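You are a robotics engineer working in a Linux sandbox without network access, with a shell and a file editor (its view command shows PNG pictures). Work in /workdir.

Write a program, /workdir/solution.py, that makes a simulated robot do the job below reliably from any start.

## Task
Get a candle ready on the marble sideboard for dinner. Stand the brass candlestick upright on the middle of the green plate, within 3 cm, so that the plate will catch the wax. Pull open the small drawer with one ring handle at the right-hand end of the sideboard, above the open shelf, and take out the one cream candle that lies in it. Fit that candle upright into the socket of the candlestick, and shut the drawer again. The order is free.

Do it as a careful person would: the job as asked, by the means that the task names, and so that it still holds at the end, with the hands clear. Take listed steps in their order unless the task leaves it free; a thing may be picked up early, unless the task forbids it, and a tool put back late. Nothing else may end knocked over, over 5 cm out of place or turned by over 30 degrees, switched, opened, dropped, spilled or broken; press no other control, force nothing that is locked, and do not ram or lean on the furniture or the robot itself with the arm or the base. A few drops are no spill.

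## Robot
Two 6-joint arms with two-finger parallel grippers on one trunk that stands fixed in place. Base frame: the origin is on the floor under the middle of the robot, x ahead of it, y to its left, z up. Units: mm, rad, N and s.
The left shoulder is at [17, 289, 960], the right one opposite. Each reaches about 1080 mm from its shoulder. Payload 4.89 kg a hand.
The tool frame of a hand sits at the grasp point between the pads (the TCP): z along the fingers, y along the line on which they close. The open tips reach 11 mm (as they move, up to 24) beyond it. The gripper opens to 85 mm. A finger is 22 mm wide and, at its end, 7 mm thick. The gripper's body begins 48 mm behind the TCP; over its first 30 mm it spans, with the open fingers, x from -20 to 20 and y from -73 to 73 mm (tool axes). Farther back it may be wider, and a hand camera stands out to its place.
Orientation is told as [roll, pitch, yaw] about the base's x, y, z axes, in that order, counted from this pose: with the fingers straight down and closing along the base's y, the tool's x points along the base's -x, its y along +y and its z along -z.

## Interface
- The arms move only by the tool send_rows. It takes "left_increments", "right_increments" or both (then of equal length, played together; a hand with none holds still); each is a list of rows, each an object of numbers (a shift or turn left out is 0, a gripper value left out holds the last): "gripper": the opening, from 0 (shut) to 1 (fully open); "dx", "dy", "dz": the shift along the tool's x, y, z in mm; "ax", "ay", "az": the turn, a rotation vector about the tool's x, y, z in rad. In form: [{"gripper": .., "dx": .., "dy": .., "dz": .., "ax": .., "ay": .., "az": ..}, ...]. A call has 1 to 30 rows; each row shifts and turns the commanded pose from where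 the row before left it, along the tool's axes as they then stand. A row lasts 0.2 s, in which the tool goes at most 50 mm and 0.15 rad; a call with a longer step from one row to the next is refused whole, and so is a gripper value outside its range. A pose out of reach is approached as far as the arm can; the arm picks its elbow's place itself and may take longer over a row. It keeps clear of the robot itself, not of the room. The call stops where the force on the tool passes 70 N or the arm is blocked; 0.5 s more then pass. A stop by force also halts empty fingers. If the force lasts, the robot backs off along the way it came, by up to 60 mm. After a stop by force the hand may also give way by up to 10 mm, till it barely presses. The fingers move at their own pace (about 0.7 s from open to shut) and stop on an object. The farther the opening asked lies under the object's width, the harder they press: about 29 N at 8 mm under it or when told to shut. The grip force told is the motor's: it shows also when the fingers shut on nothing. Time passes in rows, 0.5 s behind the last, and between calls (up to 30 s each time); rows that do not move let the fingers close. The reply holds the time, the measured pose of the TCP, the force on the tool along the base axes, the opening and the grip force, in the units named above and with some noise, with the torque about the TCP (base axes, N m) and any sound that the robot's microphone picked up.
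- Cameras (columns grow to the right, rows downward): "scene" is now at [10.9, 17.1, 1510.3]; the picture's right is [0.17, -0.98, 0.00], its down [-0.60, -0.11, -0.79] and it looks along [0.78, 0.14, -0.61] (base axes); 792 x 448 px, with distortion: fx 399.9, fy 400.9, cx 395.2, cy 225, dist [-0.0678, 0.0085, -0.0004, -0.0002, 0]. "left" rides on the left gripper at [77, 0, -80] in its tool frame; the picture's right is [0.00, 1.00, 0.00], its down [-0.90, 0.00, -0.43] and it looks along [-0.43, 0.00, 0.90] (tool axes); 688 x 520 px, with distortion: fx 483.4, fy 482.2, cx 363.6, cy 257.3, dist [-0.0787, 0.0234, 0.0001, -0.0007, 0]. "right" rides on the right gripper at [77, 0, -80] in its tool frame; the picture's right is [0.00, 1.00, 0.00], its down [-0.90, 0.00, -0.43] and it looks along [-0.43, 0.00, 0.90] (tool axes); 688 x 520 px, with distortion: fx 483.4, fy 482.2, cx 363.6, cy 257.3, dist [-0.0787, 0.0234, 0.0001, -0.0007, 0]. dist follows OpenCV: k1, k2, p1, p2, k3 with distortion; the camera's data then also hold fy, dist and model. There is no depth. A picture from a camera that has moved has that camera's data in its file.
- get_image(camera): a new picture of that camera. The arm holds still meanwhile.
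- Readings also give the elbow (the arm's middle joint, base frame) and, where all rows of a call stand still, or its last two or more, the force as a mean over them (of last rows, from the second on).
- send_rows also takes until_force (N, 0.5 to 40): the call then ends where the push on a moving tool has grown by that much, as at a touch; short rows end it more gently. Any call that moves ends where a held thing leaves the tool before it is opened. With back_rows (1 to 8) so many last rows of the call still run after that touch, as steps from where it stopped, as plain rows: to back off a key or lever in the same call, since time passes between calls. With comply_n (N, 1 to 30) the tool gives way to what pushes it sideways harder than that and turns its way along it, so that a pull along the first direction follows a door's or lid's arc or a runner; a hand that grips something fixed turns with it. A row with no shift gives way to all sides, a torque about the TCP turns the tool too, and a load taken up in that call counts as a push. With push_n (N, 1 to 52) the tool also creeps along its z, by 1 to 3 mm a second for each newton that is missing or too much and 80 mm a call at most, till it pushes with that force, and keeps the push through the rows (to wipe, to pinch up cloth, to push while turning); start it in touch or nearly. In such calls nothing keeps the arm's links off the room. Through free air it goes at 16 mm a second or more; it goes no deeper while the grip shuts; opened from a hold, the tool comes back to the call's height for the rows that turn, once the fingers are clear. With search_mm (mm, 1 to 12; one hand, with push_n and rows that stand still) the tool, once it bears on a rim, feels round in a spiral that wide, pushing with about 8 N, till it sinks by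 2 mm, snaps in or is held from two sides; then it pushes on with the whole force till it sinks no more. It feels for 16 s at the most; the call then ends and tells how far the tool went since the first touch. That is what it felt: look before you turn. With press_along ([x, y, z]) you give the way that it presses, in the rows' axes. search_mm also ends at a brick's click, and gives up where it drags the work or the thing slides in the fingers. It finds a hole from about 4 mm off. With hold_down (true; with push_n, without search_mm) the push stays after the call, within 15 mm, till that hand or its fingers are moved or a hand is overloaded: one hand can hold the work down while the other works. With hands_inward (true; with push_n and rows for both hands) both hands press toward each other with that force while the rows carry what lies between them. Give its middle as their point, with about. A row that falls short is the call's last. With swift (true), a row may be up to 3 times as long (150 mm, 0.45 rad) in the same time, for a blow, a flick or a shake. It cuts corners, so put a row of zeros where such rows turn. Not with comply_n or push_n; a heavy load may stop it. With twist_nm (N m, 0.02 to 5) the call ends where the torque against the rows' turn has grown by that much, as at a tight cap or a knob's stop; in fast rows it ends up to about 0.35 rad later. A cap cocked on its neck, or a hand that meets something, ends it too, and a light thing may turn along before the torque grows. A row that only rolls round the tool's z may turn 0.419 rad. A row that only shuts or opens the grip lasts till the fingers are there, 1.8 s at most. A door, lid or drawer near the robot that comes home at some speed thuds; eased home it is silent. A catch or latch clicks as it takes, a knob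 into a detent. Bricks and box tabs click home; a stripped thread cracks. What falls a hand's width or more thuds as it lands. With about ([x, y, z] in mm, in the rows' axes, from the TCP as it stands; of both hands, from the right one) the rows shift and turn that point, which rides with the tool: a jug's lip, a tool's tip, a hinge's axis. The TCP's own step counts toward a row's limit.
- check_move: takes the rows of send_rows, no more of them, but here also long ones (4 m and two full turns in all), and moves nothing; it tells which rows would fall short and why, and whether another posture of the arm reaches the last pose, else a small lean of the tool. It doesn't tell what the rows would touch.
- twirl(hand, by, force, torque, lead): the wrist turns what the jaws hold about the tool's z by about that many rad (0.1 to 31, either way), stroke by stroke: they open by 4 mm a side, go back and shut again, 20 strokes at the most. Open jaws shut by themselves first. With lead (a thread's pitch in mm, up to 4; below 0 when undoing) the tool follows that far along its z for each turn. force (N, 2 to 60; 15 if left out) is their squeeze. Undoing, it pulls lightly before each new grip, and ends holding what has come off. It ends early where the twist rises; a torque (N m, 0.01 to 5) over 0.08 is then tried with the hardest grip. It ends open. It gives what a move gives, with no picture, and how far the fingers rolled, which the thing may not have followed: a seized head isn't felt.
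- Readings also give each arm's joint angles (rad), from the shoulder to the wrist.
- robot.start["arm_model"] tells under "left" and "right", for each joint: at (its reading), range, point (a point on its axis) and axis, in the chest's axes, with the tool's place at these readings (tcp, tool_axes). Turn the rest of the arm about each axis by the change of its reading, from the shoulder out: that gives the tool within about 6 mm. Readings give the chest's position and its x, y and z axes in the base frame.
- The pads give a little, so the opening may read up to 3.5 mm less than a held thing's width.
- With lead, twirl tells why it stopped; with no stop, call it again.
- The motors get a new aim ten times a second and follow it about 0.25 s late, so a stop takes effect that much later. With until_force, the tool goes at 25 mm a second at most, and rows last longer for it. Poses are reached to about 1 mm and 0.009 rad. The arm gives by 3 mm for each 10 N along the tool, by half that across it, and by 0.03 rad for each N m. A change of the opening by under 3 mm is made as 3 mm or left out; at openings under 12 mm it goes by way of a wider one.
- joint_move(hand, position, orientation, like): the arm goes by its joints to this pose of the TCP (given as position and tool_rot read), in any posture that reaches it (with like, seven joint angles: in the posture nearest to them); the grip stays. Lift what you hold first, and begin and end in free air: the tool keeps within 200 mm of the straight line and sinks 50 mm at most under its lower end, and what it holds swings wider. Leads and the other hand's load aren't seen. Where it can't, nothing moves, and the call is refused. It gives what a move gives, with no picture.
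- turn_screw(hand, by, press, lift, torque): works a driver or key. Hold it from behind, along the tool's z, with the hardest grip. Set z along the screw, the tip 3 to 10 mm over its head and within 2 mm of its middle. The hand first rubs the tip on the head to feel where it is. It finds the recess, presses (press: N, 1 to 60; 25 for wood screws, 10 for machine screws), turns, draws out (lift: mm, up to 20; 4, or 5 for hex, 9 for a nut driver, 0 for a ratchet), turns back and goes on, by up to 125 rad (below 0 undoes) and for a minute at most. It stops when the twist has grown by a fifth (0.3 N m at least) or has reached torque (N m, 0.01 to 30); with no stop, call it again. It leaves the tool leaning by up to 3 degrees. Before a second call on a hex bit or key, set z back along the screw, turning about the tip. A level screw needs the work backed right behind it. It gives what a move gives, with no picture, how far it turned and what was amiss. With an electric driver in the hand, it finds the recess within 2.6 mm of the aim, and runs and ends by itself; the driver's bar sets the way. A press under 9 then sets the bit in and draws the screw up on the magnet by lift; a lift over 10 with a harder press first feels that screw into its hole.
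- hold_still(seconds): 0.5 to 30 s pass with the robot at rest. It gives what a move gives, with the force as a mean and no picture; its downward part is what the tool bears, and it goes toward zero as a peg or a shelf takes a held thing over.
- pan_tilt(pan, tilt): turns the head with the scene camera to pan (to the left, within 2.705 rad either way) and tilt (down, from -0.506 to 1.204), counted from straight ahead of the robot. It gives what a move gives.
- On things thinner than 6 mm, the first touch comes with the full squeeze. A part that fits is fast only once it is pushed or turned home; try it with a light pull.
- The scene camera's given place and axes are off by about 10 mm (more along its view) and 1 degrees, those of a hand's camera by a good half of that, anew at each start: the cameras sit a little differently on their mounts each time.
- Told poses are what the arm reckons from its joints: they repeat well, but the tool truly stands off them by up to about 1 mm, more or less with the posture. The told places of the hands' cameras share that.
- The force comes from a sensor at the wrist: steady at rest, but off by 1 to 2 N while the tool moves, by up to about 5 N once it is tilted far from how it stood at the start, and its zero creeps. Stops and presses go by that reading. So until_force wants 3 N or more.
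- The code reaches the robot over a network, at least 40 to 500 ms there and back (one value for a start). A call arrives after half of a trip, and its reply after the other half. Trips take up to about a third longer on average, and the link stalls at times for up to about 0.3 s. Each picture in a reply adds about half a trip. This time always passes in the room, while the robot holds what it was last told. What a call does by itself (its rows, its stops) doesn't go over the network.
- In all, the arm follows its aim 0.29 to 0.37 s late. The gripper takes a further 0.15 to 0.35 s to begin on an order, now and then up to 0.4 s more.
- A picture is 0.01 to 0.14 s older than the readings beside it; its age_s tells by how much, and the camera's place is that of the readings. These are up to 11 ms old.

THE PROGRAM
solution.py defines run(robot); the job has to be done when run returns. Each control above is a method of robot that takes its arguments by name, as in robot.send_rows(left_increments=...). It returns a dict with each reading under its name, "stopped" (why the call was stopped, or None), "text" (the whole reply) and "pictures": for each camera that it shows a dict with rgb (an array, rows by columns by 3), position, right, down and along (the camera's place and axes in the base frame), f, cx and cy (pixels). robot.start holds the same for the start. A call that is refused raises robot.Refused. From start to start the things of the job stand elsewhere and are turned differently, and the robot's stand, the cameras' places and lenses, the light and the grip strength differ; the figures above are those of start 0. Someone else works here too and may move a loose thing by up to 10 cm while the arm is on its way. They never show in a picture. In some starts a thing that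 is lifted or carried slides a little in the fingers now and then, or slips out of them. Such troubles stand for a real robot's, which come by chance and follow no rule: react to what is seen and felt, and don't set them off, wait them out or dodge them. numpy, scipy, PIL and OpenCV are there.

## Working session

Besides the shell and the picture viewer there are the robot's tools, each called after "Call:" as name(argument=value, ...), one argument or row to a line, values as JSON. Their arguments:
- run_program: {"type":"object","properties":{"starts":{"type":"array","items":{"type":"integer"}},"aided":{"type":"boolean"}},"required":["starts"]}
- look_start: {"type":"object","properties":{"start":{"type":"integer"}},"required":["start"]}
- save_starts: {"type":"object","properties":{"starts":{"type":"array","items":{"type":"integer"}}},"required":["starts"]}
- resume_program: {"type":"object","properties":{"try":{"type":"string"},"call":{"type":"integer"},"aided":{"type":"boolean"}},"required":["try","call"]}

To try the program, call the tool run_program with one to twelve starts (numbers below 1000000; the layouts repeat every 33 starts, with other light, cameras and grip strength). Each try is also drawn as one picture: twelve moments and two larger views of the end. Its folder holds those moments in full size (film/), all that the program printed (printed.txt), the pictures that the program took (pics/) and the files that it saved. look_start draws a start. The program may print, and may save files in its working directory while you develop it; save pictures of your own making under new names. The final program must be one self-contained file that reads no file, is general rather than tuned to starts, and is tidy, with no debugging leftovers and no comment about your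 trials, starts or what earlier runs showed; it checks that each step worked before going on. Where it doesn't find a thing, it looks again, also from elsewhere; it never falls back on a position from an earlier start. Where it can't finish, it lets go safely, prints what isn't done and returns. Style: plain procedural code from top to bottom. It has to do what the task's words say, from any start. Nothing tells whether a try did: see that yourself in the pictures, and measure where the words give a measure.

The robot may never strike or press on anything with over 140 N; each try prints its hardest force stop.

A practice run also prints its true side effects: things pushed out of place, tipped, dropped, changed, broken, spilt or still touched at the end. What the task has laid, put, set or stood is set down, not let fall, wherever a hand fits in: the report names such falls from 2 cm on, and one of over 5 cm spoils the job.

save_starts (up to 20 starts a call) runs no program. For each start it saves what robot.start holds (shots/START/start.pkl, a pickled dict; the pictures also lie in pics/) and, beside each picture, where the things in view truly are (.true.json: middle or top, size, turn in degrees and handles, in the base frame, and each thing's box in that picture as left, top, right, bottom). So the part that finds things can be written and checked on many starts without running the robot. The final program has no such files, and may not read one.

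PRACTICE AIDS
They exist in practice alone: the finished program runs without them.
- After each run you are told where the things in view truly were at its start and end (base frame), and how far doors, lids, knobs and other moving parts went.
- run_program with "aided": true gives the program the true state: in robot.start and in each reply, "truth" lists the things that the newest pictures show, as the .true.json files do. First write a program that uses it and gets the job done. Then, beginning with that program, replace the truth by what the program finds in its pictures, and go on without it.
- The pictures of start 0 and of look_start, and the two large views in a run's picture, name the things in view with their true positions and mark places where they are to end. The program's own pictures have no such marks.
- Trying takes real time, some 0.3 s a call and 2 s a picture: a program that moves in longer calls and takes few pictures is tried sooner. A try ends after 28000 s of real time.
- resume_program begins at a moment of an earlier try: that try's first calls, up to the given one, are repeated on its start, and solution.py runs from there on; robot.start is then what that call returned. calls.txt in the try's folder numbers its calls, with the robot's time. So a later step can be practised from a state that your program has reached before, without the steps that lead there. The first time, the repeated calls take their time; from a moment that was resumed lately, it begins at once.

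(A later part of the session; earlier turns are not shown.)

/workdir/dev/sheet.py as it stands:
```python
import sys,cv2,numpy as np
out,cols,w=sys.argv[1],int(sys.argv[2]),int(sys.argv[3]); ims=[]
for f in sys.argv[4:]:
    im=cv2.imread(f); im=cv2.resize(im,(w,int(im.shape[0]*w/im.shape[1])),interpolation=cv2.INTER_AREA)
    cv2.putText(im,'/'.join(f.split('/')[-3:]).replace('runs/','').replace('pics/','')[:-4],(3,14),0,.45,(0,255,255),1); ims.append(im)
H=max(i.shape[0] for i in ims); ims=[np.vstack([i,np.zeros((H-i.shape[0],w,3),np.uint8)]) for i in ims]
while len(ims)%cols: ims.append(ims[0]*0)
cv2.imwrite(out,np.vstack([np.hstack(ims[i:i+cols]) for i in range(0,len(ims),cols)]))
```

```bash
cd /workdir; cat dev/e4.py; cat dev/devlog.py; cat dev/vis.py
```

```text
def snap(bot,cam): return bot.robot.get_image(camera=cam)
def T(bot,n): return bot.robot.truth[n]
def must(x,what=''):
    if x: raise Trouble(what+' '+str(x))
def view_from(bot,hand,target,heads,pitches,dists,gap=35):
    for d,pi,hd in product(dists,pitches,heads):
        p,R=camera_pose(target,hd,deg(pi),d)
        if clearance(bot,hand,joints_for(bot,hand,p,R))[0]>gap and not travel(bot,hand,p,R):
            log('view',hand,d,pi,np.degrees(hd)); snap(bot,hand); return hd
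    log('no view',hand); return None
def park(bot,h):
    q=np.array([-.5,-.3,1.9,1.9,1.57,0]); 
    p,R,_=arm_chain(bot,h,q); must(travel(bot,h,p[0],R[0]),'park')
def stick_at(bot):
    c=T(bot,'brass candlestick'); s=np.array([*c['centre'][:2],c['foot_top_z'][0]]); bot.things['stick']=[(s,55,TOP,TOP+25),(s,28,TOP,TOP+160)]; return s
def plate_at(bot):
    s=np.array(T(bot,'side plate top')['top']); bot.things['plate']=[(s,100,TOP,TOP+20)]; return s
def grips(bot,h,at):
    out=[]
    for pi,dh in product((38,32,45),(0,10,-10,20,-20,35,-35)):
        R=hand_axes(heading_of(at-bot.base[h])-SIDE[h]*.13+deg(dh),deg(pi)); p=at+STICK_STEM*UP
        if line_clearance(bot,h,[(p-150*R[:,2],R),(p,R),(p+40*UP,R)],('stick',))>5: out.append((pi,R))
    return out
def carry(bot,h,goal):
    s=stick_at(bot); pi,R=grips(bot,h,s)[0]; p=s+STICK_STEM*UP
    must(travel(bot,h,p-230*R[:,2],R,width=85)); snap(bot,h)
    for back in (120,60):
        move(bot,h,p-back*R[:,2]); snap(bot,h); s2=stick_at(bot)
        if length(s2-s)>5: log('moved at',back,s2-s); shift(bot,h,-60*R[:,2]); return carry(bot,h,goal)
    move(bot,h,p,step=20); snap(bot,h); rest(bot); set_fingers(bot,h,0); snap(bot,h)
    R2=[g[1] for g in grips(bot,h,goal) if g[0]==pi][0]; p2=goal+STICK_STEM*UP
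    st=shift(bot,h,35*UP,step=10); rest(bot); snap(bot,h); log(T(bot,'brass candlestick'))
    st=st or move(bot,h,p2+30*UP,R2,step=25,spin=.07); snap(bot,h); snap(bot,'scene'); log(T(bot,'brass candlestick'),T(bot,'side plate top'))
    if st: print('SLIP stick',st,T(bot,'brass candlestick')); set_fingers(bot,h,85); shift(bot,h,-150*bot.aim[h][1][:,2]); snap(bot,h); return carry(bot,h,goal)
    shift(bot,h,-18*UP,step=10); move(bot,h,p2-15*UP,step=2,until_force=4); rest(bot)
    set_fingers(bot,h,85); shift(bot,h,-200*R2[:,2]); snap(bot,h); log(T(bot,'brass candlestick'))
def run(robot):
    try: job(robot)
    except Trouble as e: print('TROUBLE',e)
def job(robot):
    bot=connect(robot); D=T(bot,'candle drawer')
    ring=np.array(D['handles'][0])+[0,0,24]; U=-unit(D['axis']); V=np.cross(UP,U); az=heading_of(U)
    bot.board=Record(origin=flat(ring),axes=np.column_stack([U,V,UP])); B=lambda u,v,z: flat(ring)+u*U+v*V+z*UP
    bot.things['vases']=[x for v in (265,1050) for x in ((B(413,v,0),75,TOP,1100),(B(413,v,0),150,1100,1380))]
    plate=plate_at(bot); stick=stick_at(bot)
    for h in ('right','left'):
        tgt=B(150,(30 if h=='right' else 500),TOP); hd=heading_of(tgt-bot.base[h])
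        view_from(bot,h,tgt,[az,(az+hd)/2,hd],[65,50,35],[400,500,650])
        view_from(bot,h,plate if h=='right' else stick,[hd,hd+.3,hd-.3],[50,35],[400,500,650])
        park(bot,h)
    hs=[h for h in SIDE if grips(bot,h,stick) and grips(bot,h,plate)]; log('hands',hs)
    if hs: carry(bot,hs[0],plate); h=hs[0]
    else:
        carry(bot,'left',B(90,230,TOP)); park(bot,'left'); carry(bot,'right',plate); h='right'
    plate=plate_at(bot); stick=stick_at(bot)
    hd=heading_of(plate-bot.base[h]); view_from(bot,h,plate+60*UP,[hd,hd+.3,hd-.3],[50,35],[320,400,500]); park(bot,h)
    h='right' if abs(az)<.3 else 'left'
    must(travel(bot,h,ring-200*U+200*UP,hand_axes(az,deg(65)))); snap(bot,h)
    R=hand_axes(az,deg(30))
    move(bot,h,ring-70*U+30*UP,R); snap(bot,h)
    follow(bot,h,[(ring-30*U+3*UP,R),(ring-13*U+6*UP,R)],step=15,width=75)
    set_fingers(bot,h,40); p=bot.aim[h][0]
    follow(bot,h,[(p+25*(-U*np.sin(a)+UP*(1-np.cos(a))),R) for a in deg([15,30,45,60,75])],step=10); hold=bot.aim[h][0]+R[:,2]*14
    path=[]
    for t in np.linspace(0,1,29)[1:]:
        Q=hand_axes(az,deg(30+45*t)); path.append((hold-385*t*U-Q[:,2]*14,Q))
    follow(bot,h,path); set_fingers(bot,h,75); shift(bot,h,160*UP); bot.drawer_out=385; park(bot,h)
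    def tops(h):
        out=[]
        for dh in (30,-30,40,-40,50,-50,60,-60):
            for extra in (0,):
                R=hand_axes(heading_of(stick-bot.base[h])+deg(dh),deg(15))@np.diag([-1.,-1,1]); p=stick+(STICK_HEIGHT+CANDLE_MIDDLE)*UP
                if line_clearance(bot,h,[(p+30*UP,R),(p-35*UP,R),(p-35*UP-100*R[:,2],R)])>20: out.append((dh,R))
        return out
    h=[h for h in ('right','left') if tops(h)][0]; o=OTHER[h]; log(h,[t[0] for t in tops(h)])
    must(travel(bot,h,ring-170*U+230*UP,hand_axes(az,deg(85)),width=85)); snap(bot,h)
    c=np.array(T(bot,'spare candle')['centre'])+23*U; R=hand_axes(az,deg(75))
    move(bot,h,c+110*UP-20*U,R,width=50); snap(bot,h); log(T(bot,'spare candle'))
    move(bot,h,c+30*UP); move(bot,h,c-5*UP,step=3,until_force=4); rest(bot); shift(bot,h,4.5*UP); snap(bot,h)
    set_fingers(bot,h,0); snap(bot,h); p=bot.aim[h][0]; butt=c+155*U
    Q=turn(V*deg(16)); p1=butt+12*UP+Q@(p-butt)-15*U; R1=Q@R; ax=Q@-U
    st=follow(bot,h,[(p+12*UP,R),(p1,R1),(p1+110*ax,R1)],step=12,spin=.05); rest(bot); snap(bot,h); log(T(bot,'spare candle'))
    if st: print('SLIP candle',st,T(bot,'spare candle'))
    shift(bot,h,130*UP,step=25)
    d=R.T@-U; off=R.T@(c-p); bot.load[h]=np.array([[*(off+d*s),15] for s in np.linspace(-155,200,13)])
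    R2=tops(h)[0][1]; p2=stick+(STICK_HEIGHT+CANDLE_MIDDLE+40)*UP-R2@off
    st=travel(bot,h,p2,R2,step=30,spin=.1); snap(bot,h); snap(bot,'scene'); log(T(bot,'spare candle'))
    if st: print('SLIP candle 2',st,T(bot,'spare candle')); return
    shift(bot,h,-25*UP); top=stick+STICK_HEIGHT*UP; hd=heading_of(top-bot.base[o]); s=SIDE[o]
    view_from(bot,o,top+40*UP,[hd,hd+s*.2,hd-s*.2],[10,20],[300,380,460])
    view_from(bot,o,top,[hd+s*a for a in (.6,.45,.3)],[35,20],[250,320,400])
    view_from(bot,o,top,[hd-s*a for a in (.3,.15,0)],[45,35,20],[250,320,400])
    cd=T(bot,'spare candle'); log(cd, T(bot,'candlestick socket top'))
    rest(bot); st=shift(bot,h,-55*UP,step=2,until_force=5); rest(bot); snap(bot,o); log(T(bot,'spare candle'))
    if pose(bot,h)[0][2]>p2[2]-55:
        send(bot,h,[{}]*3,push_n=10,search_mm=4,press_along=(R2.T@-UP).tolist()); bot.aim[h]=pose(bot,h); snap(bot,o); print('SEARCH')
    set_fingers(bot,h,85); shift(bot,h,-130*R2[:,2]); bot.load[h]=np.zeros((0,4)); snap(bot,h); snap(bot,o); log(T(bot,'spare candle'),T(bot,'brass candlestick')); print(T(bot,'spare candle'))

import pickle as _pickle, time as _time
class _Logged:
    def __init__(s, robot):
        s._r = robot; s.start = robot.start; s.Refused = robot.Refused; s.n = 0; s.f = open('log.txt', 'w'); s.truth = {}; s.last = dict(robot.start); s._truth(robot.start)
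    def _truth(s, r):
        for x in r.get('truth', []): s.truth[x['name'] + ('' if 'centre' in x else ' top')] = x
    def __getattr__(s, name):
        def call(**kw):
            import traceback
            who = '>'.join(f.name for f in traceback.extract_stack()[:-1] if f.filename.endswith('solution.py') and f.name not in ('run', '_run', 'send', 'follow', '<module>'))
            r = getattr(s._r, name)(**kw); s.n += 1; s._truth(r); s.last.update(r)
            if name == 'get_image':
                d = {k: v for k, v in s.last.items() if k not in ('pictures', 'arm_model')}; d['who'] = who; d['camera'] = kw['camera']; d['pic'] = {k: v for k, v in r['pictures'][kw['camera']].items() if k != 'rgb'}
                _pickle.dump(d, open('p%03d.pkl' % s.n, 'wb')); s.f.write('%d %s PIC %s\n' % (s.n, who, kw['camera']))
            else:
                h = 'left' if 'left_increments' in kw else 'right' if 'right_increments' in kw else getattr(s, 'h', 'left'); s.h = h
                base = set(l.split(':')[0] for l in s.start['text'].split('\n'))
                extra = [l for l in r['text'].split('\n') if l.split(':')[0] not in base and 'joints allow' not in l]
                s.f.write('%d %s t%.0f %s %s F%s M%s op%s/%s %s %s\n' % (s.n, who, r['t'], h[0], r[h + '_position'], r[h + '_ft_force'], r[h + '_moment'], r[h + '_opening'], r[h + '_grip_force'], {k: v for k, v in kw.items() if 'incr' not in k} or '', ' '.join(extra)))
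            s.f.flush(); return r
        return call
def log(*a):
    with np.printoptions(precision=2, suppress=True, linewidth=200): _LOG.f.write('   # ' + ' '.join(str(round(x, 2)) if isinstance(x, float) else str(x) for x in a) + '\n'); _LOG.f.flush()
_run = run
def run(robot):
    global _LOG
    _LOG = _Logged(robot); t = _time.process_time(); _run(_LOG); log('cpu', _time.process_time() - t)
from scipy.ndimage import map_coordinates, gaussian_filter1d
CAMERA_AT = np.array([77., 0., -80.])
CAMERA_AXES = np.array([[0., -.9012, -.4334], [1., 0., 0.], [0., -.4334, .9012]])
def make_view(pic, mount=None):
    A = np.column_stack([pic['right'], pic['down'], pic['along']]); A = Rotation.from_matrix(A).as_matrix(); at = np.array(pic['position'], float)
    R = A @ CAMERA_AXES.T; v = Record(rgb=pic['rgb'].astype(np.float32), at=at, axes=A, tool=(at - R @ CAMERA_AT, R), dist=np.array(pic['dist'], float),
        focal=np.array([pic['f'], pic['fy']]), centre=np.array([pic['cx'], pic['cy']]))
    if mount is not None:
        v.at = at + A @ mount[:3]; v.axes = A @ turn(mount[3:])
    return v
def project(v, P):
    c = (P - v.at) @ v.axes; n = c[..., :2] / np.maximum(c[..., 2:], 1e-3); r2 = np.minimum((n * n).sum(-1, keepdims=True), 3.)
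    k1, k2, p1, p2, k3 = v.dist; x, y = n[..., :1], n[..., 1:]
    n = n * (1 + r2 * (k1 + r2 * (k2 + r2 * k3))) + np.concatenate([2 * p1 * x * y + p2 * (r2 + 2 * x * x), p1 * (r2 + 2 * y * y) + 2 * p2 * x * y], -1)
    return n * v.focal + v.centre
def rays(v, uv):
    K = np.array([[v.focal[0], 0, v.centre[0]], [0, v.focal[1], v.centre[1]], [0, 0, 1]])
    n = cv2.undistortPoints(np.asarray(uv, float).reshape(-1, 1, 2), K, v.dist).reshape(-1, 2)
    return unit(np.c_[n, np.ones(len(n))] @ v.axes.T)
def on_plane(v, uv, point, normal):
    d = rays(v, uv); return v.at + d * (((point - v.at) @ normal) / (d @ normal))[:, None]
def sample(v, image, P):
    uv = project(v, P); return map_coordinates(image, [uv[..., 1], uv[..., 0]], order=1, cval=np.nan)
def across(v, P, T, out):
    n = unit(np.cross(P - v.at, T)); return n * np.sign((n * out).sum(-1))[:, None]
def edge_offsets(v, image, P, N, reach):
    """Where the image falls most steeply along the normals, in pixels."""
    px = np.linalg.norm(P - v.at, axis=1) / v.focal[0]; d = np.arange(-reach - 2, reach + 2.1, .5)
    g = -gaussian_filter1d(sample(v, image, P[:, None] + N[:, None] * (px[:, None] * d)[..., None]), 1.5, axis=1, order=1, mode='nearest', truncate=2.7) * 2
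    g = np.nan_to_num(g); g[:, :3] = g[:, -3:] = 0; k = np.clip(g.argmax(1), 1, len(d) - 2); i = np.arange(len(P))
    a, b, c = g[i, k - 1], g[i, k], g[i, k + 1]
    return d[k] + .25 * (c - a) / np.maximum(2 * b - a - c, 1e-9), b, px
def fit(outline, x, spread, reaches, strong, debug=None):
    """outline(x) -> list of (view, image, P, N, move); move(x) gives the points for other x."""
    x0 = np.array(x, float); x = x0.copy(); spread = np.asarray(spread, float)
    for reach in reaches:
        J, e, w = [], [], []
        for v, image, P, N, move in outline(x):
            d, s, px = edge_offsets(v, image, P, N, reach)
            J.append(np.stack([((move(x + k * 1e-3) - P) * N).sum(1) / px * 1e3 for k in np.diag(spread)], 1)); e.append(d); w.append(np.clip(s / strong, 0, 1))
        J, e, w = np.concatenate(J), np.concatenate(e), np.concatenate(w); step = np.zeros(len(x))
        for scale in np.geomspace(reach, max(.5, reach / 6), 6):
            W = w / (1 + ((e - J @ step) / scale) ** 2) ** 2
            step = np.linalg.solve(J.T @ (J * W[:, None]) + np.eye(len(x)), J.T @ (W * e) - (x - x0) / spread)
        x = x + step * spread
    r = e - J @ step
    if debug is not None: debug.update(r=r, w=w)
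    return x, float(np.mean((np.abs(r) < 1.2) & (w > .5)))
def finger_edges(half=42.5, tip=11., wide=11., thick=7., top=11.):
    P, T, out = [], [], []
    for s in (-1, 1):
        for z in np.linspace(-18, tip - 4, 16): P.append([-wide, s * half, z]); T.append([0, 0, 1]); out.append([0, -s, 0])
        for x in np.linspace(-7, 7, 10): P.append([x, s * half, tip]); T.append([1, 0, 0]); out.append([0, -s, 0])
        for y in np.linspace(2, thick - 2, 6): P.append([top, s * (half + y), tip]); T.append([0, 1, 0]); out.append([0, 0, 1])
        for z in np.linspace(tip - 7.5, tip - 3, 6): P.append([wide, s * (half + thick), z]); T.append([0, 0, 1]); out.append([0, s, 0])
    return np.array(P), np.array(T, float), np.array(out, float)
def calibrate(pic, opening, debug=None, **kw):
    v = make_view(pic); p, R = v.tool; dark = -np.log(v.rgb.mean(2) + 30)
    P, T, out = finger_edges(opening / 2, **kw); P, T, out = p + P @ R.T, T @ R.T, out @ R.T
    N = across(v, P, T, out); g = np.arange(-14, 14.1, 1.5); shifts = np.stack(np.meshgrid(g, g, g), -1).reshape(-1, 3); Q = P - (shifts @ v.axes.T)[:, None]
    score = np.nan_to_num(np.clip(sample(v, dark, Q - 1.2 * N) - sample(v, dark, Q + 1.2 * N), -.4, .4)).mean(1)
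    def moved(x): return v.at + (P - v.at - v.axes @ x[:3]) @ v.axes @ turn(x[3:]) @ v.axes.T
    def outline(x):
        Q = moved(x); return [(v, -v.rgb.mean(2), Q, across(v, Q, T, out), moved)]
    x, q = fit(outline, np.r_[shifts[score.argmax()], 0, 0, 0], [8, 8, 8, .008, .008, .008], [8, 4, 3, 3], 8, debug)
    return x, q
```

```bash
cd /workdir; ls runs/008_start15 runs/008_start15/pics | head -120; cat runs/008_start15/log.txt | cut -c1-330
```

```text
runs/008_start15:
calls.txt
film
film.png
log.txt
p002.pkl
p004.pkl
p007.pkl
p009.pkl
p012.pkl
p014.pkl
p016.pkl
p018.pkl
p021.pkl
p024.pkl
p026.pkl
p027.pkl
p033.pkl
p035.pkl
p038.pkl
p040.pkl
p049.pkl
p051.pkl
p056.pkl
p058.pkl
p061.pkl
p065.pkl
p066.pkl
p069.pkl
p071.pkl
p075.pkl
p078.pkl
p079.pkl
pics
printed.txt
solution.py

runs/008_start15/pics:
000_left.json
000_left.png
000_right.json
000_right.png
000_scene.json
000_scene.png
002_right.json
002_right.png
005_right.json
005_right.png
009_left.json
009_left.png
012_left.json
012_left.png
016_left.json
016_left.png
018_left.json
018_left.png
020_left.json
020_left.png
023_left.json
023_left.png
026_left.json
026_left.png
030_left.json
030_left.png
033_left.json
033_left.png
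034_scene.json
034_scene.png
041_left.json
041_left.png
043_left.json
043_left.png
047_left.json
047_left.png
049_left.json
049_left.png
061_left.json
061_left.png
063_left.json
063_left.png
069_left.json
069_left.png
072_left.json
072_left.png
075_left.json
075_left.png
082_left.json
082_left.png
083_scene.json
083_scene.png
087_right.json
087_right.png
089_right.json
089_right.png
094_right.json
094_right.png
097_left.json
097_left.png
098_right.json
098_right.png
1 job>view_from>travel t3 r [559.9, 358.6, 1184.7] F[0.3, 0.0, -0.9] M[0.08, 0.0, 0.03] op85.2/0.0  
   # view right 500 35 50.28
2 job>view_from>snap PIC right
3 job>view_from>travel t5 r [505.3, 278.1, 1276.9] F[0.5, 0.6, -0.5] M[-0.02, 0.06, -0.01] op85.2/0.1  
   # view right 650 35 55.57
4 job>view_from>snap PIC right
5 job>park>travel t12 r [503.7, -510.5, 1153.2] F[0.6, 0.6, -0.8] M[-0.11, 0.08, -0.03] op85.2/0.1  
6 job>view_from>travel t16 l [355.8, 858.9, 1212.2] F[0.0, 0.0, -0.1] M[0.02, -0.01, 0.0] op85.2/0.0  
   # view left 400 65 45.0
7 job>view_from>snap PIC left
8 job>view_from>travel t18 l [320.0, 677.6, 1177.7] F[-0.4, -0.3, 0.5] M[0.03, -0.04, -0.02] op85.2/0.0  
   # view left 400 50 54.35
9 job>view_from>snap PIC left
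10 job>park>travel t21 l [504.2, 509.6, 1152.6] F[-1.0, -0.3, -0.2] M[0.03, -0.17, -0.05] op85.2/0.1  
   # hands ['left']
11 job>carry>travel t23 l [311.5, 660.7, 1143.5] F[-0.7, -2.6, 0.0] M[0.32, -0.1, 0.04] op85.2/0.0  
12 job>carry>snap PIC left
13 job>carry>move t25 l [361.0, 731.3, 1075.8] F[-1.1, -3.2, -0.4] M[0.38, -0.17, 0.06] op85.2/0.1  
14 job>carry>snap PIC left
15 job>carry>move t27 l [388.2, 770.3, 1039.8] F[-0.9, -3.3, 0.0] M[0.36, -0.14, 0.08] op85.2/0.0  
16 job>carry>snap PIC left
17 job>carry>move t29 l [415.2, 809.5, 1002.3] F[-1.5, -3.2, 0.3] M[0.32, -0.17, 0.01] op85.2/0.0  
18 job>carry>snap PIC left
19 job>carry>rest t30 l [415.0, 809.5, 1002.2] F[-1.5, -3.1, -0.1] M[0.35, -0.19, 0.01] op85.2/0.0 {'seconds': 0.5} left_mean force: [-1.59, -3.22, 0.03] right_mean force: [-0.1, 0.4, -0.6]
20 job>carry>set_fingers t32 l [415.2, 809.4, 1002.3] F[-0.4, -2.7, -0.1] M[0.53, -0.34, 0.03] op26.4/31.8  left_mean force: [-1.23, -3.37, 0.22] right_mean force: [-0.08, 0.46, -0.63]
21 job>carry>snap PIC left
22 job>carry>shift>move t34 l [415.2, 809.7, 1037.2] F[-1.4, -3.2, -6.0] M[0.49, -0.2, 0.06] op26.8/31.7  
23 job>carry>rest t36 l [415.0, 809.6, 1037.2] F[-1.1, -3.3, -6.4] M[0.47, -0.2, 0.06] op26.8/31.6 {'seconds': 0.5} left_mean force: [-1.13, -3.18, -6.37] right_mean force: [0.27, 0.35, -0.67]
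24 job>carry>snap PIC left
   # {'name': 'brass candlestick', 'centre': [418.0, 814.0, 1015.0], 'size': [108.0, 105.0, 152.0], 'yaw': 4.0, 'tilt': 10, 'foot_top_z': [926.0, 1103.0]}
25 job>carry>move t40 l [746.1, 629.2, 1037.6] F[-2.0, -2.8, -8.3] M[0.4, -0.19, 0.14] op26.8/31.9  
26 job>carry>snap PIC left
27 job>carry>snap PIC scene
   # {'name': 'brass candlestick', 'centre': [751.0, 632.0, 1015.0], 'size': [108.0, 105.0, 152.0], 'yaw': -27.0, 'tilt': 11, 'foot_top_z': [926.0, 1104.0]} {'name': 'side plate', 'top': [867.0, 574.0, 938.0], 'size': [117.0, 117.0], 'yaw': -83.0}
28 job>carry>shift>move t42 l [742.4, 627.7, 1035.5] F[-7.8, -5.6, 19.2] M[0.63, -0.72, 0.16] op26.8/31.9  
29 job>carry>move t43 l [743.1, 628.7, 1035.4] F[-2.1, -3.4, -3.9] M[0.28, -0.21, 0.08] op26.8/31.8 {'until_force': 4} stopped in row 3 (left hand): the force on the tool changed by as much as was asked; the commanded pose now lies on the row's line, as far along as the tool got
30 job>carry>rest t44 l [743.0, 628.6, 1035.4] F[-1.9, -3.5, -4.4] M[0.37, -0.24, 0.15] op26.8/31.6 {'seconds': 0.5} left_mean force: [-2.17, -3.33, -4.45] right_mean force: [0.54, -0.25, -0.66]
31 job>carry>set_fingers t46 l [743.2, 629.0, 1032.8] F[-1.6, -3.1, -7.9] M[0.67, -0.31, 0.18] op84.8/0.1  left_mean force: [-2.07, -2.83, -6.16] right_mean force: [0.53, -0.18, -0.63]
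32 job>carry>shift>move t48 l [599.9, 563.4, 1156.6] F[-1.3, -2.7, -7.2] M[0.63, -0.25, 0.14] op84.8/0.1  
33 job>carry>snap PIC left
   # {'name': 'brass candlestick', 'centre': [602.0, 532.0, 1137.0], 'size': [108.0, 105.0, 152.0], 'yaw': 15.0, 'tilt': 17, 'foot_top_z': [1045.0, 1230.0]}
34 job>view_from>travel t50 l [760.5, 543.6, 1181.7] F[-0.7, -0.5, 0.0] M[0.07, -0.1, 0.01] op85.2/0.2  heard: thud
   # view left 320 50 10.01
35 job>view_from>snap PIC left
36 job>park>travel t54 l [504.2, 509.5, 1152.1] F[-0.8, -0.9, 0.5] M[0.14, -0.12, -0.01] op85.2/0.1  heard: thud
37 job>travel t56 l [527.8, 322.4, 1031.5] F[-1.2, -1.3, -0.1] M[0.19, -0.18, -0.03] op85.2/0.1  
38 job>snap PIC left
39 job>move t58 l [620.0, 414.5, 861.0] F[-0.9, -3.7, -0.8] M[0.41, -0.21, 0.17] op85.2/0.0  
40 job>snap PIC left
41 job t60 l [660.0, 455.5, 837.7] F[-1.5, -3.4, -1.4] M[0.44, -0.3, 0.08] op75.1/0.1  
42 job>set_fingers t62 l [660.4, 454.9, 836.8] F[-0.2, -4.2, -1.1] M[0.13, -0.52, -0.62] op55.6/31.7  left_mean force: [-0.37, -4.82, -0.87] right_mean force: [0.19, 0.39, -1.62]
43 job t64 l [643.6, 438.2, 854.2] F[2.7, -4.2, -3.4] M[0.33, -0.23, -0.37] op55.6/31.6  
44 job t70 l [377.7, 172.0, 863.8] F[2.6, 2.3, 3.4] M[-0.07, -0.36, 0.19] op55.6/32.2  
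45 job>set_fingers t72 l [377.4, 171.9, 863.1] F[0.0, -0.7, 0.4] M[0.1, 0.0, 0.02] op75.1/0.2  left_mean force: [-0.01, -0.52, 0.48] right_mean force: [0.49, 0.38, -1.72]
46 job>shift>move t74 l [376.7, 171.7, 1022.9] F[-1.3, -0.9, 0.1] M[0.13, -0.18, -0.03] op75.1/0.0  
47 job>park>travel t77 l [504.0, 509.5, 1152.3] F[-1.6, -0.8, 0.0] M[0.13, -0.24, -0.01] op75.1/0.0  
   # left [30, 40, 50, -60]
48 job>travel t80 l [548.9, 344.2, 1060.8] F[-0.2, 0.0, 0.1] M[0.01, -0.03, -0.01] op85.2/0.0  
49 job>snap PIC left
50 job>move t81 l [623.0, 362.8, 915.4] F[-1.1, -0.9, 0.4] M[0.11, -0.17, -0.02] op49.9/0.0  
51 job>snap PIC left
   # {'name': 'spare candle', 'centre': [621.0, 361.0, 806.0], 'size': [27.0, 27.0, 356.0], 'yaw': -45.0, 'tilt': 91, 'foot_top_z': [788.0, 825.0]}
52 job>move t83 l [637.2, 376.4, 835.1] F[-0.3, -0.8, 0.3] M[0.13, -0.07, 0.01] op49.9/0.1  
53 job>move t85 l [637.2, 376.5, 818.2] F[-1.2, -0.9, 1.2] M[0.1, -0.14, -0.02] op49.9/0.5 {'until_force': 4} stopped in row 8 (left hand): the force on the tool changed by as much as was asked; the commanded pose now lies on the row's line, as far along as the tool got
54 job>rest t86 l [637.2, 376.5, 818.3] F[-1.0, -0.7, 1.0] M[0.09, -0.12, -0.01] op49.9/0.1 {'seconds': 0.5} left_mean force: [-0.97, -0.64, 0.79] right_mean force: [0.76, 0.16, -1.03]
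55 job>shift>move t87 l [637.0, 376.5, 822.6] F[-1.5, -0.6, 0.0] M[0.11, -0.21, -0.04] op49.9/0.0  
56 job>snap PIC left
57 job>set_fingers t89 l [637.1, 376.5, 822.7] F[-1.1, -0.7, 0.3] M[0.03, -0.09, -0.08] op23.6/31.5  left_mean force: [-1.21, -0.84, 0.03] right_mean force: [0.74, 0.21, -1.06]
58 job>snap PIC left
59 job t92 l [626.3, 365.6, 879.9] F[0.0, 0.4, -0.5] M[-0.04, 0.02, -0.01] op0.0/25.8  stopped in row 9 (left hand): the held thing left the tool; the commanded pose is now the measured one
60 job>rest t93 l [626.3, 365.5, 880.0] F[-0.4, 0.2, -0.5] M[-0.01, -0.03, -0.01] op0.0/25.8 {'seconds': 0.5} left_mean force: [-0.25, 0.41, -0.44] right_mean force: [0.63, 0.15, -1.24]
61 job>snap PIC left
   # {'name': 'spare candle', 'centre': [615.0, 358.0, 807.0], 'size': [27.0, 27.0, 356.0], 'yaw': -44.0, 'tilt': 91, 'foot_top_z': [790.0, 823.0]}
62 job>shift>move t96 l [626.5, 365.5, 1010.1] F[-0.5, 0.1, -0.6] M[-0.02, -0.06, 0.0] op0.0/25.9  
63 job>travel t104 l [670.4, 421.2, 1212.0] F[-1.5, -2.2, -0.4] M[0.3, -0.27, 0.07] op0.0/25.4  
64 job>travel t109 l [589.4, 521.6, 1392.9] F[-0.9, -3.8, -2.2] M[0.47, -0.35, 0.2] op0.0/26.0  
65 job>snap PIC left
66 job>snap PIC scene
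   # {'name': 'spare candle', 'centre': [615.0, 358.0, 807.0], 'size': [27.0, 27.0, 356.0], 'yaw': -44.0, 'tilt': 91, 'foot_top_z': [790.0, 823.0]}
67 job>shift>move t111 l [589.3, 521.5, 1368.1] F[-1.1, -3.6, -1.9] M[0.44, -0.32, 0.19] op0.0/26.3  
68 job>view_from>travel t117 r [517.3, 280.4, 1321.3] F[-0.8, 0.8, -0.4] M[0.04, -0.08, -0.11] op85.2/0.1  
   # view right 380 10 71.8
69 job>view_from>snap PIC right
70 job>view_from>travel t119 r [582.1, 267.2, 1333.3] F[-1.1, 0.8, -0.6] M[0.02, -0.11, -0.13] op85.2/0.2  
   # view right 400 20 86.13
71 job>view_from>snap PIC right
   # no view right
   # {'name': 'spare candle', 'centre': [615.0, 358.0, 807.0], 'size': [27.0, 27.0, 356.0], 'yaw': -44.0, 'tilt': 91, 'foot_top_z': [790.0, 823.0]} {'name': 'candlestick socket', 'top': [1205.0, 478.0, 25.0], 'size': [24.0, 24.0], 'yaw': -169.0}
72 job>rest t120 r [582.3, 267.3, 1333.0] F[-1.0, 0.7, -0.8] M[0.06, -0.11, -0.12] op85.2/0.0 {'seconds': 0.5} left_mean force: [-1.13, -3.97, -1.94] right_mean force: [-1.05, 0.67, -0.64]
73 job>shift>move t127 l [589.2, 521.1, 1312.7] F[-1.5, -3.9, -1.8] M[0.42, -0.32, 0.18] op0.0/26.3 {'until_force': 5} 
74 job>rest t128 l [589.2, 521.1, 1312.6] F[-1.5, -3.9, -1.3] M[0.37, -0.27, 0.18] op0.0/26.0 {'seconds': 0.5} left_mean force: [-1.34, -3.98, -1.41] right_mean force: [-1.16, 0.62, -0.65]
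75 job>snap PIC right
   # {'name': 'spare candle', 'centre': [615.0, 358.0, 807.0], 'size': [27.0, 27.0, 356.0], 'yaw': -44.0, 'tilt': 91, 'foot_top_z': [790.0, 823.0]}
76 job>set_fingers t130 l [589.2, 521.1, 1312.6] F[-1.3, -3.7, -1.5] M[0.38, -0.27, 0.18] op85.2/0.0  left_mean force: [-1.34, -3.98, -1.49] right_mean force: [-1.12, 0.6, -0.63]
77 job>shift>move t132 l [495.2, 438.2, 1346.7] F[-0.4, -3.7, -1.9] M[0.43, -0.28, 0.25] op85.2/0.0  
78 job>snap PIC left
79 job>snap PIC right
   # {'name': 'spare candle', 'centre': [615.0, 358.0, 807.0], 'size': [27.0, 27.0, 356.0], 'yaw': -44.0, 'tilt': 91, 'foot_top_z': [790.0, 823.0]} {'name': 'brass candlestick', 'centre': [1110.0, 538.0, 35.0], 'size': [108.0, 105.0, 152.0], 'yaw': 28.0, 'tilt': 105, 'foot_top_z': [-57.0, 128.0]}
   # cpu 4.49
```

```bash
cd /workdir/runs/008_start15/pics; python3 /workdir/dev/sheet.py /workdir/dev/s.png 3 600 020_left.png 023_left.png 026_left.png 030_left.png 033_left.png 041_left.png
```

```text
(no output)
```

View /workdir/dev/s.png

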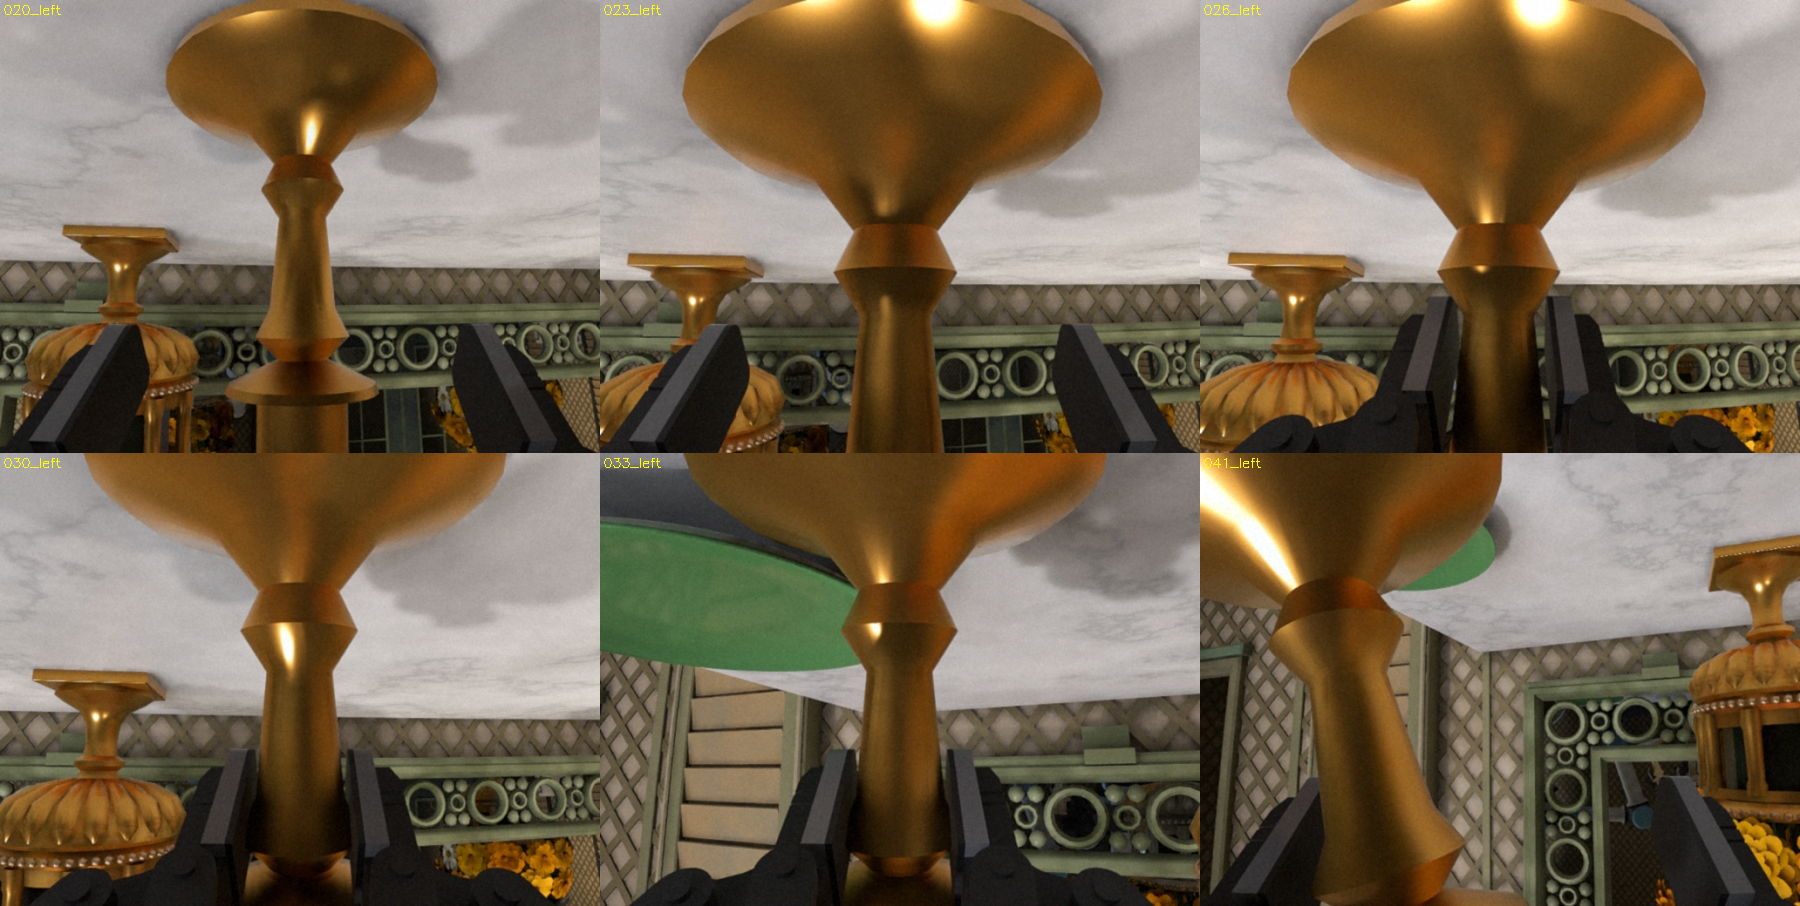

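```bash
cd /workdir/runs/008_start1/pics; ls *.png | tr '\n' ' '; python3 /workdir/dev/sheet.py /workdir/dev/s.png 5 380 $(ls *.png | tail -n +4); cd /workdir; python3 dev/sheet.py dev/s2.png 2 792 shots/0/pics/000_scene.png shots/15/pics/000_scene.png shots/7/pics/000_scene.png shots/27/pics/000_scene.png 2>&1 | tail -1; ls shots/0 shots/0/pics
```

```text
000_left.png 000_right.png 000_scene.png 002_right.png 005_right.png 009_left.png 012_left.png 016_left.png 018_left.png 022_left.png 024_left.png 026_left.png 029_left.png 032_left.png 036_left.png 039_left.png 040_scene.png 047_left.png 050_left.png 054_right.png 057_right.png 069_right.png 072_right.png 078_right.png 080_right.png 084_right.png shots/0:
pics
start.pkl

shots/0/pics:
000_left.json
000_left.png
000_left.true.json
000_right.json
000_right.png
000_right.true.json
000_scene.json
000_scene.png
000_scene.true.json
```

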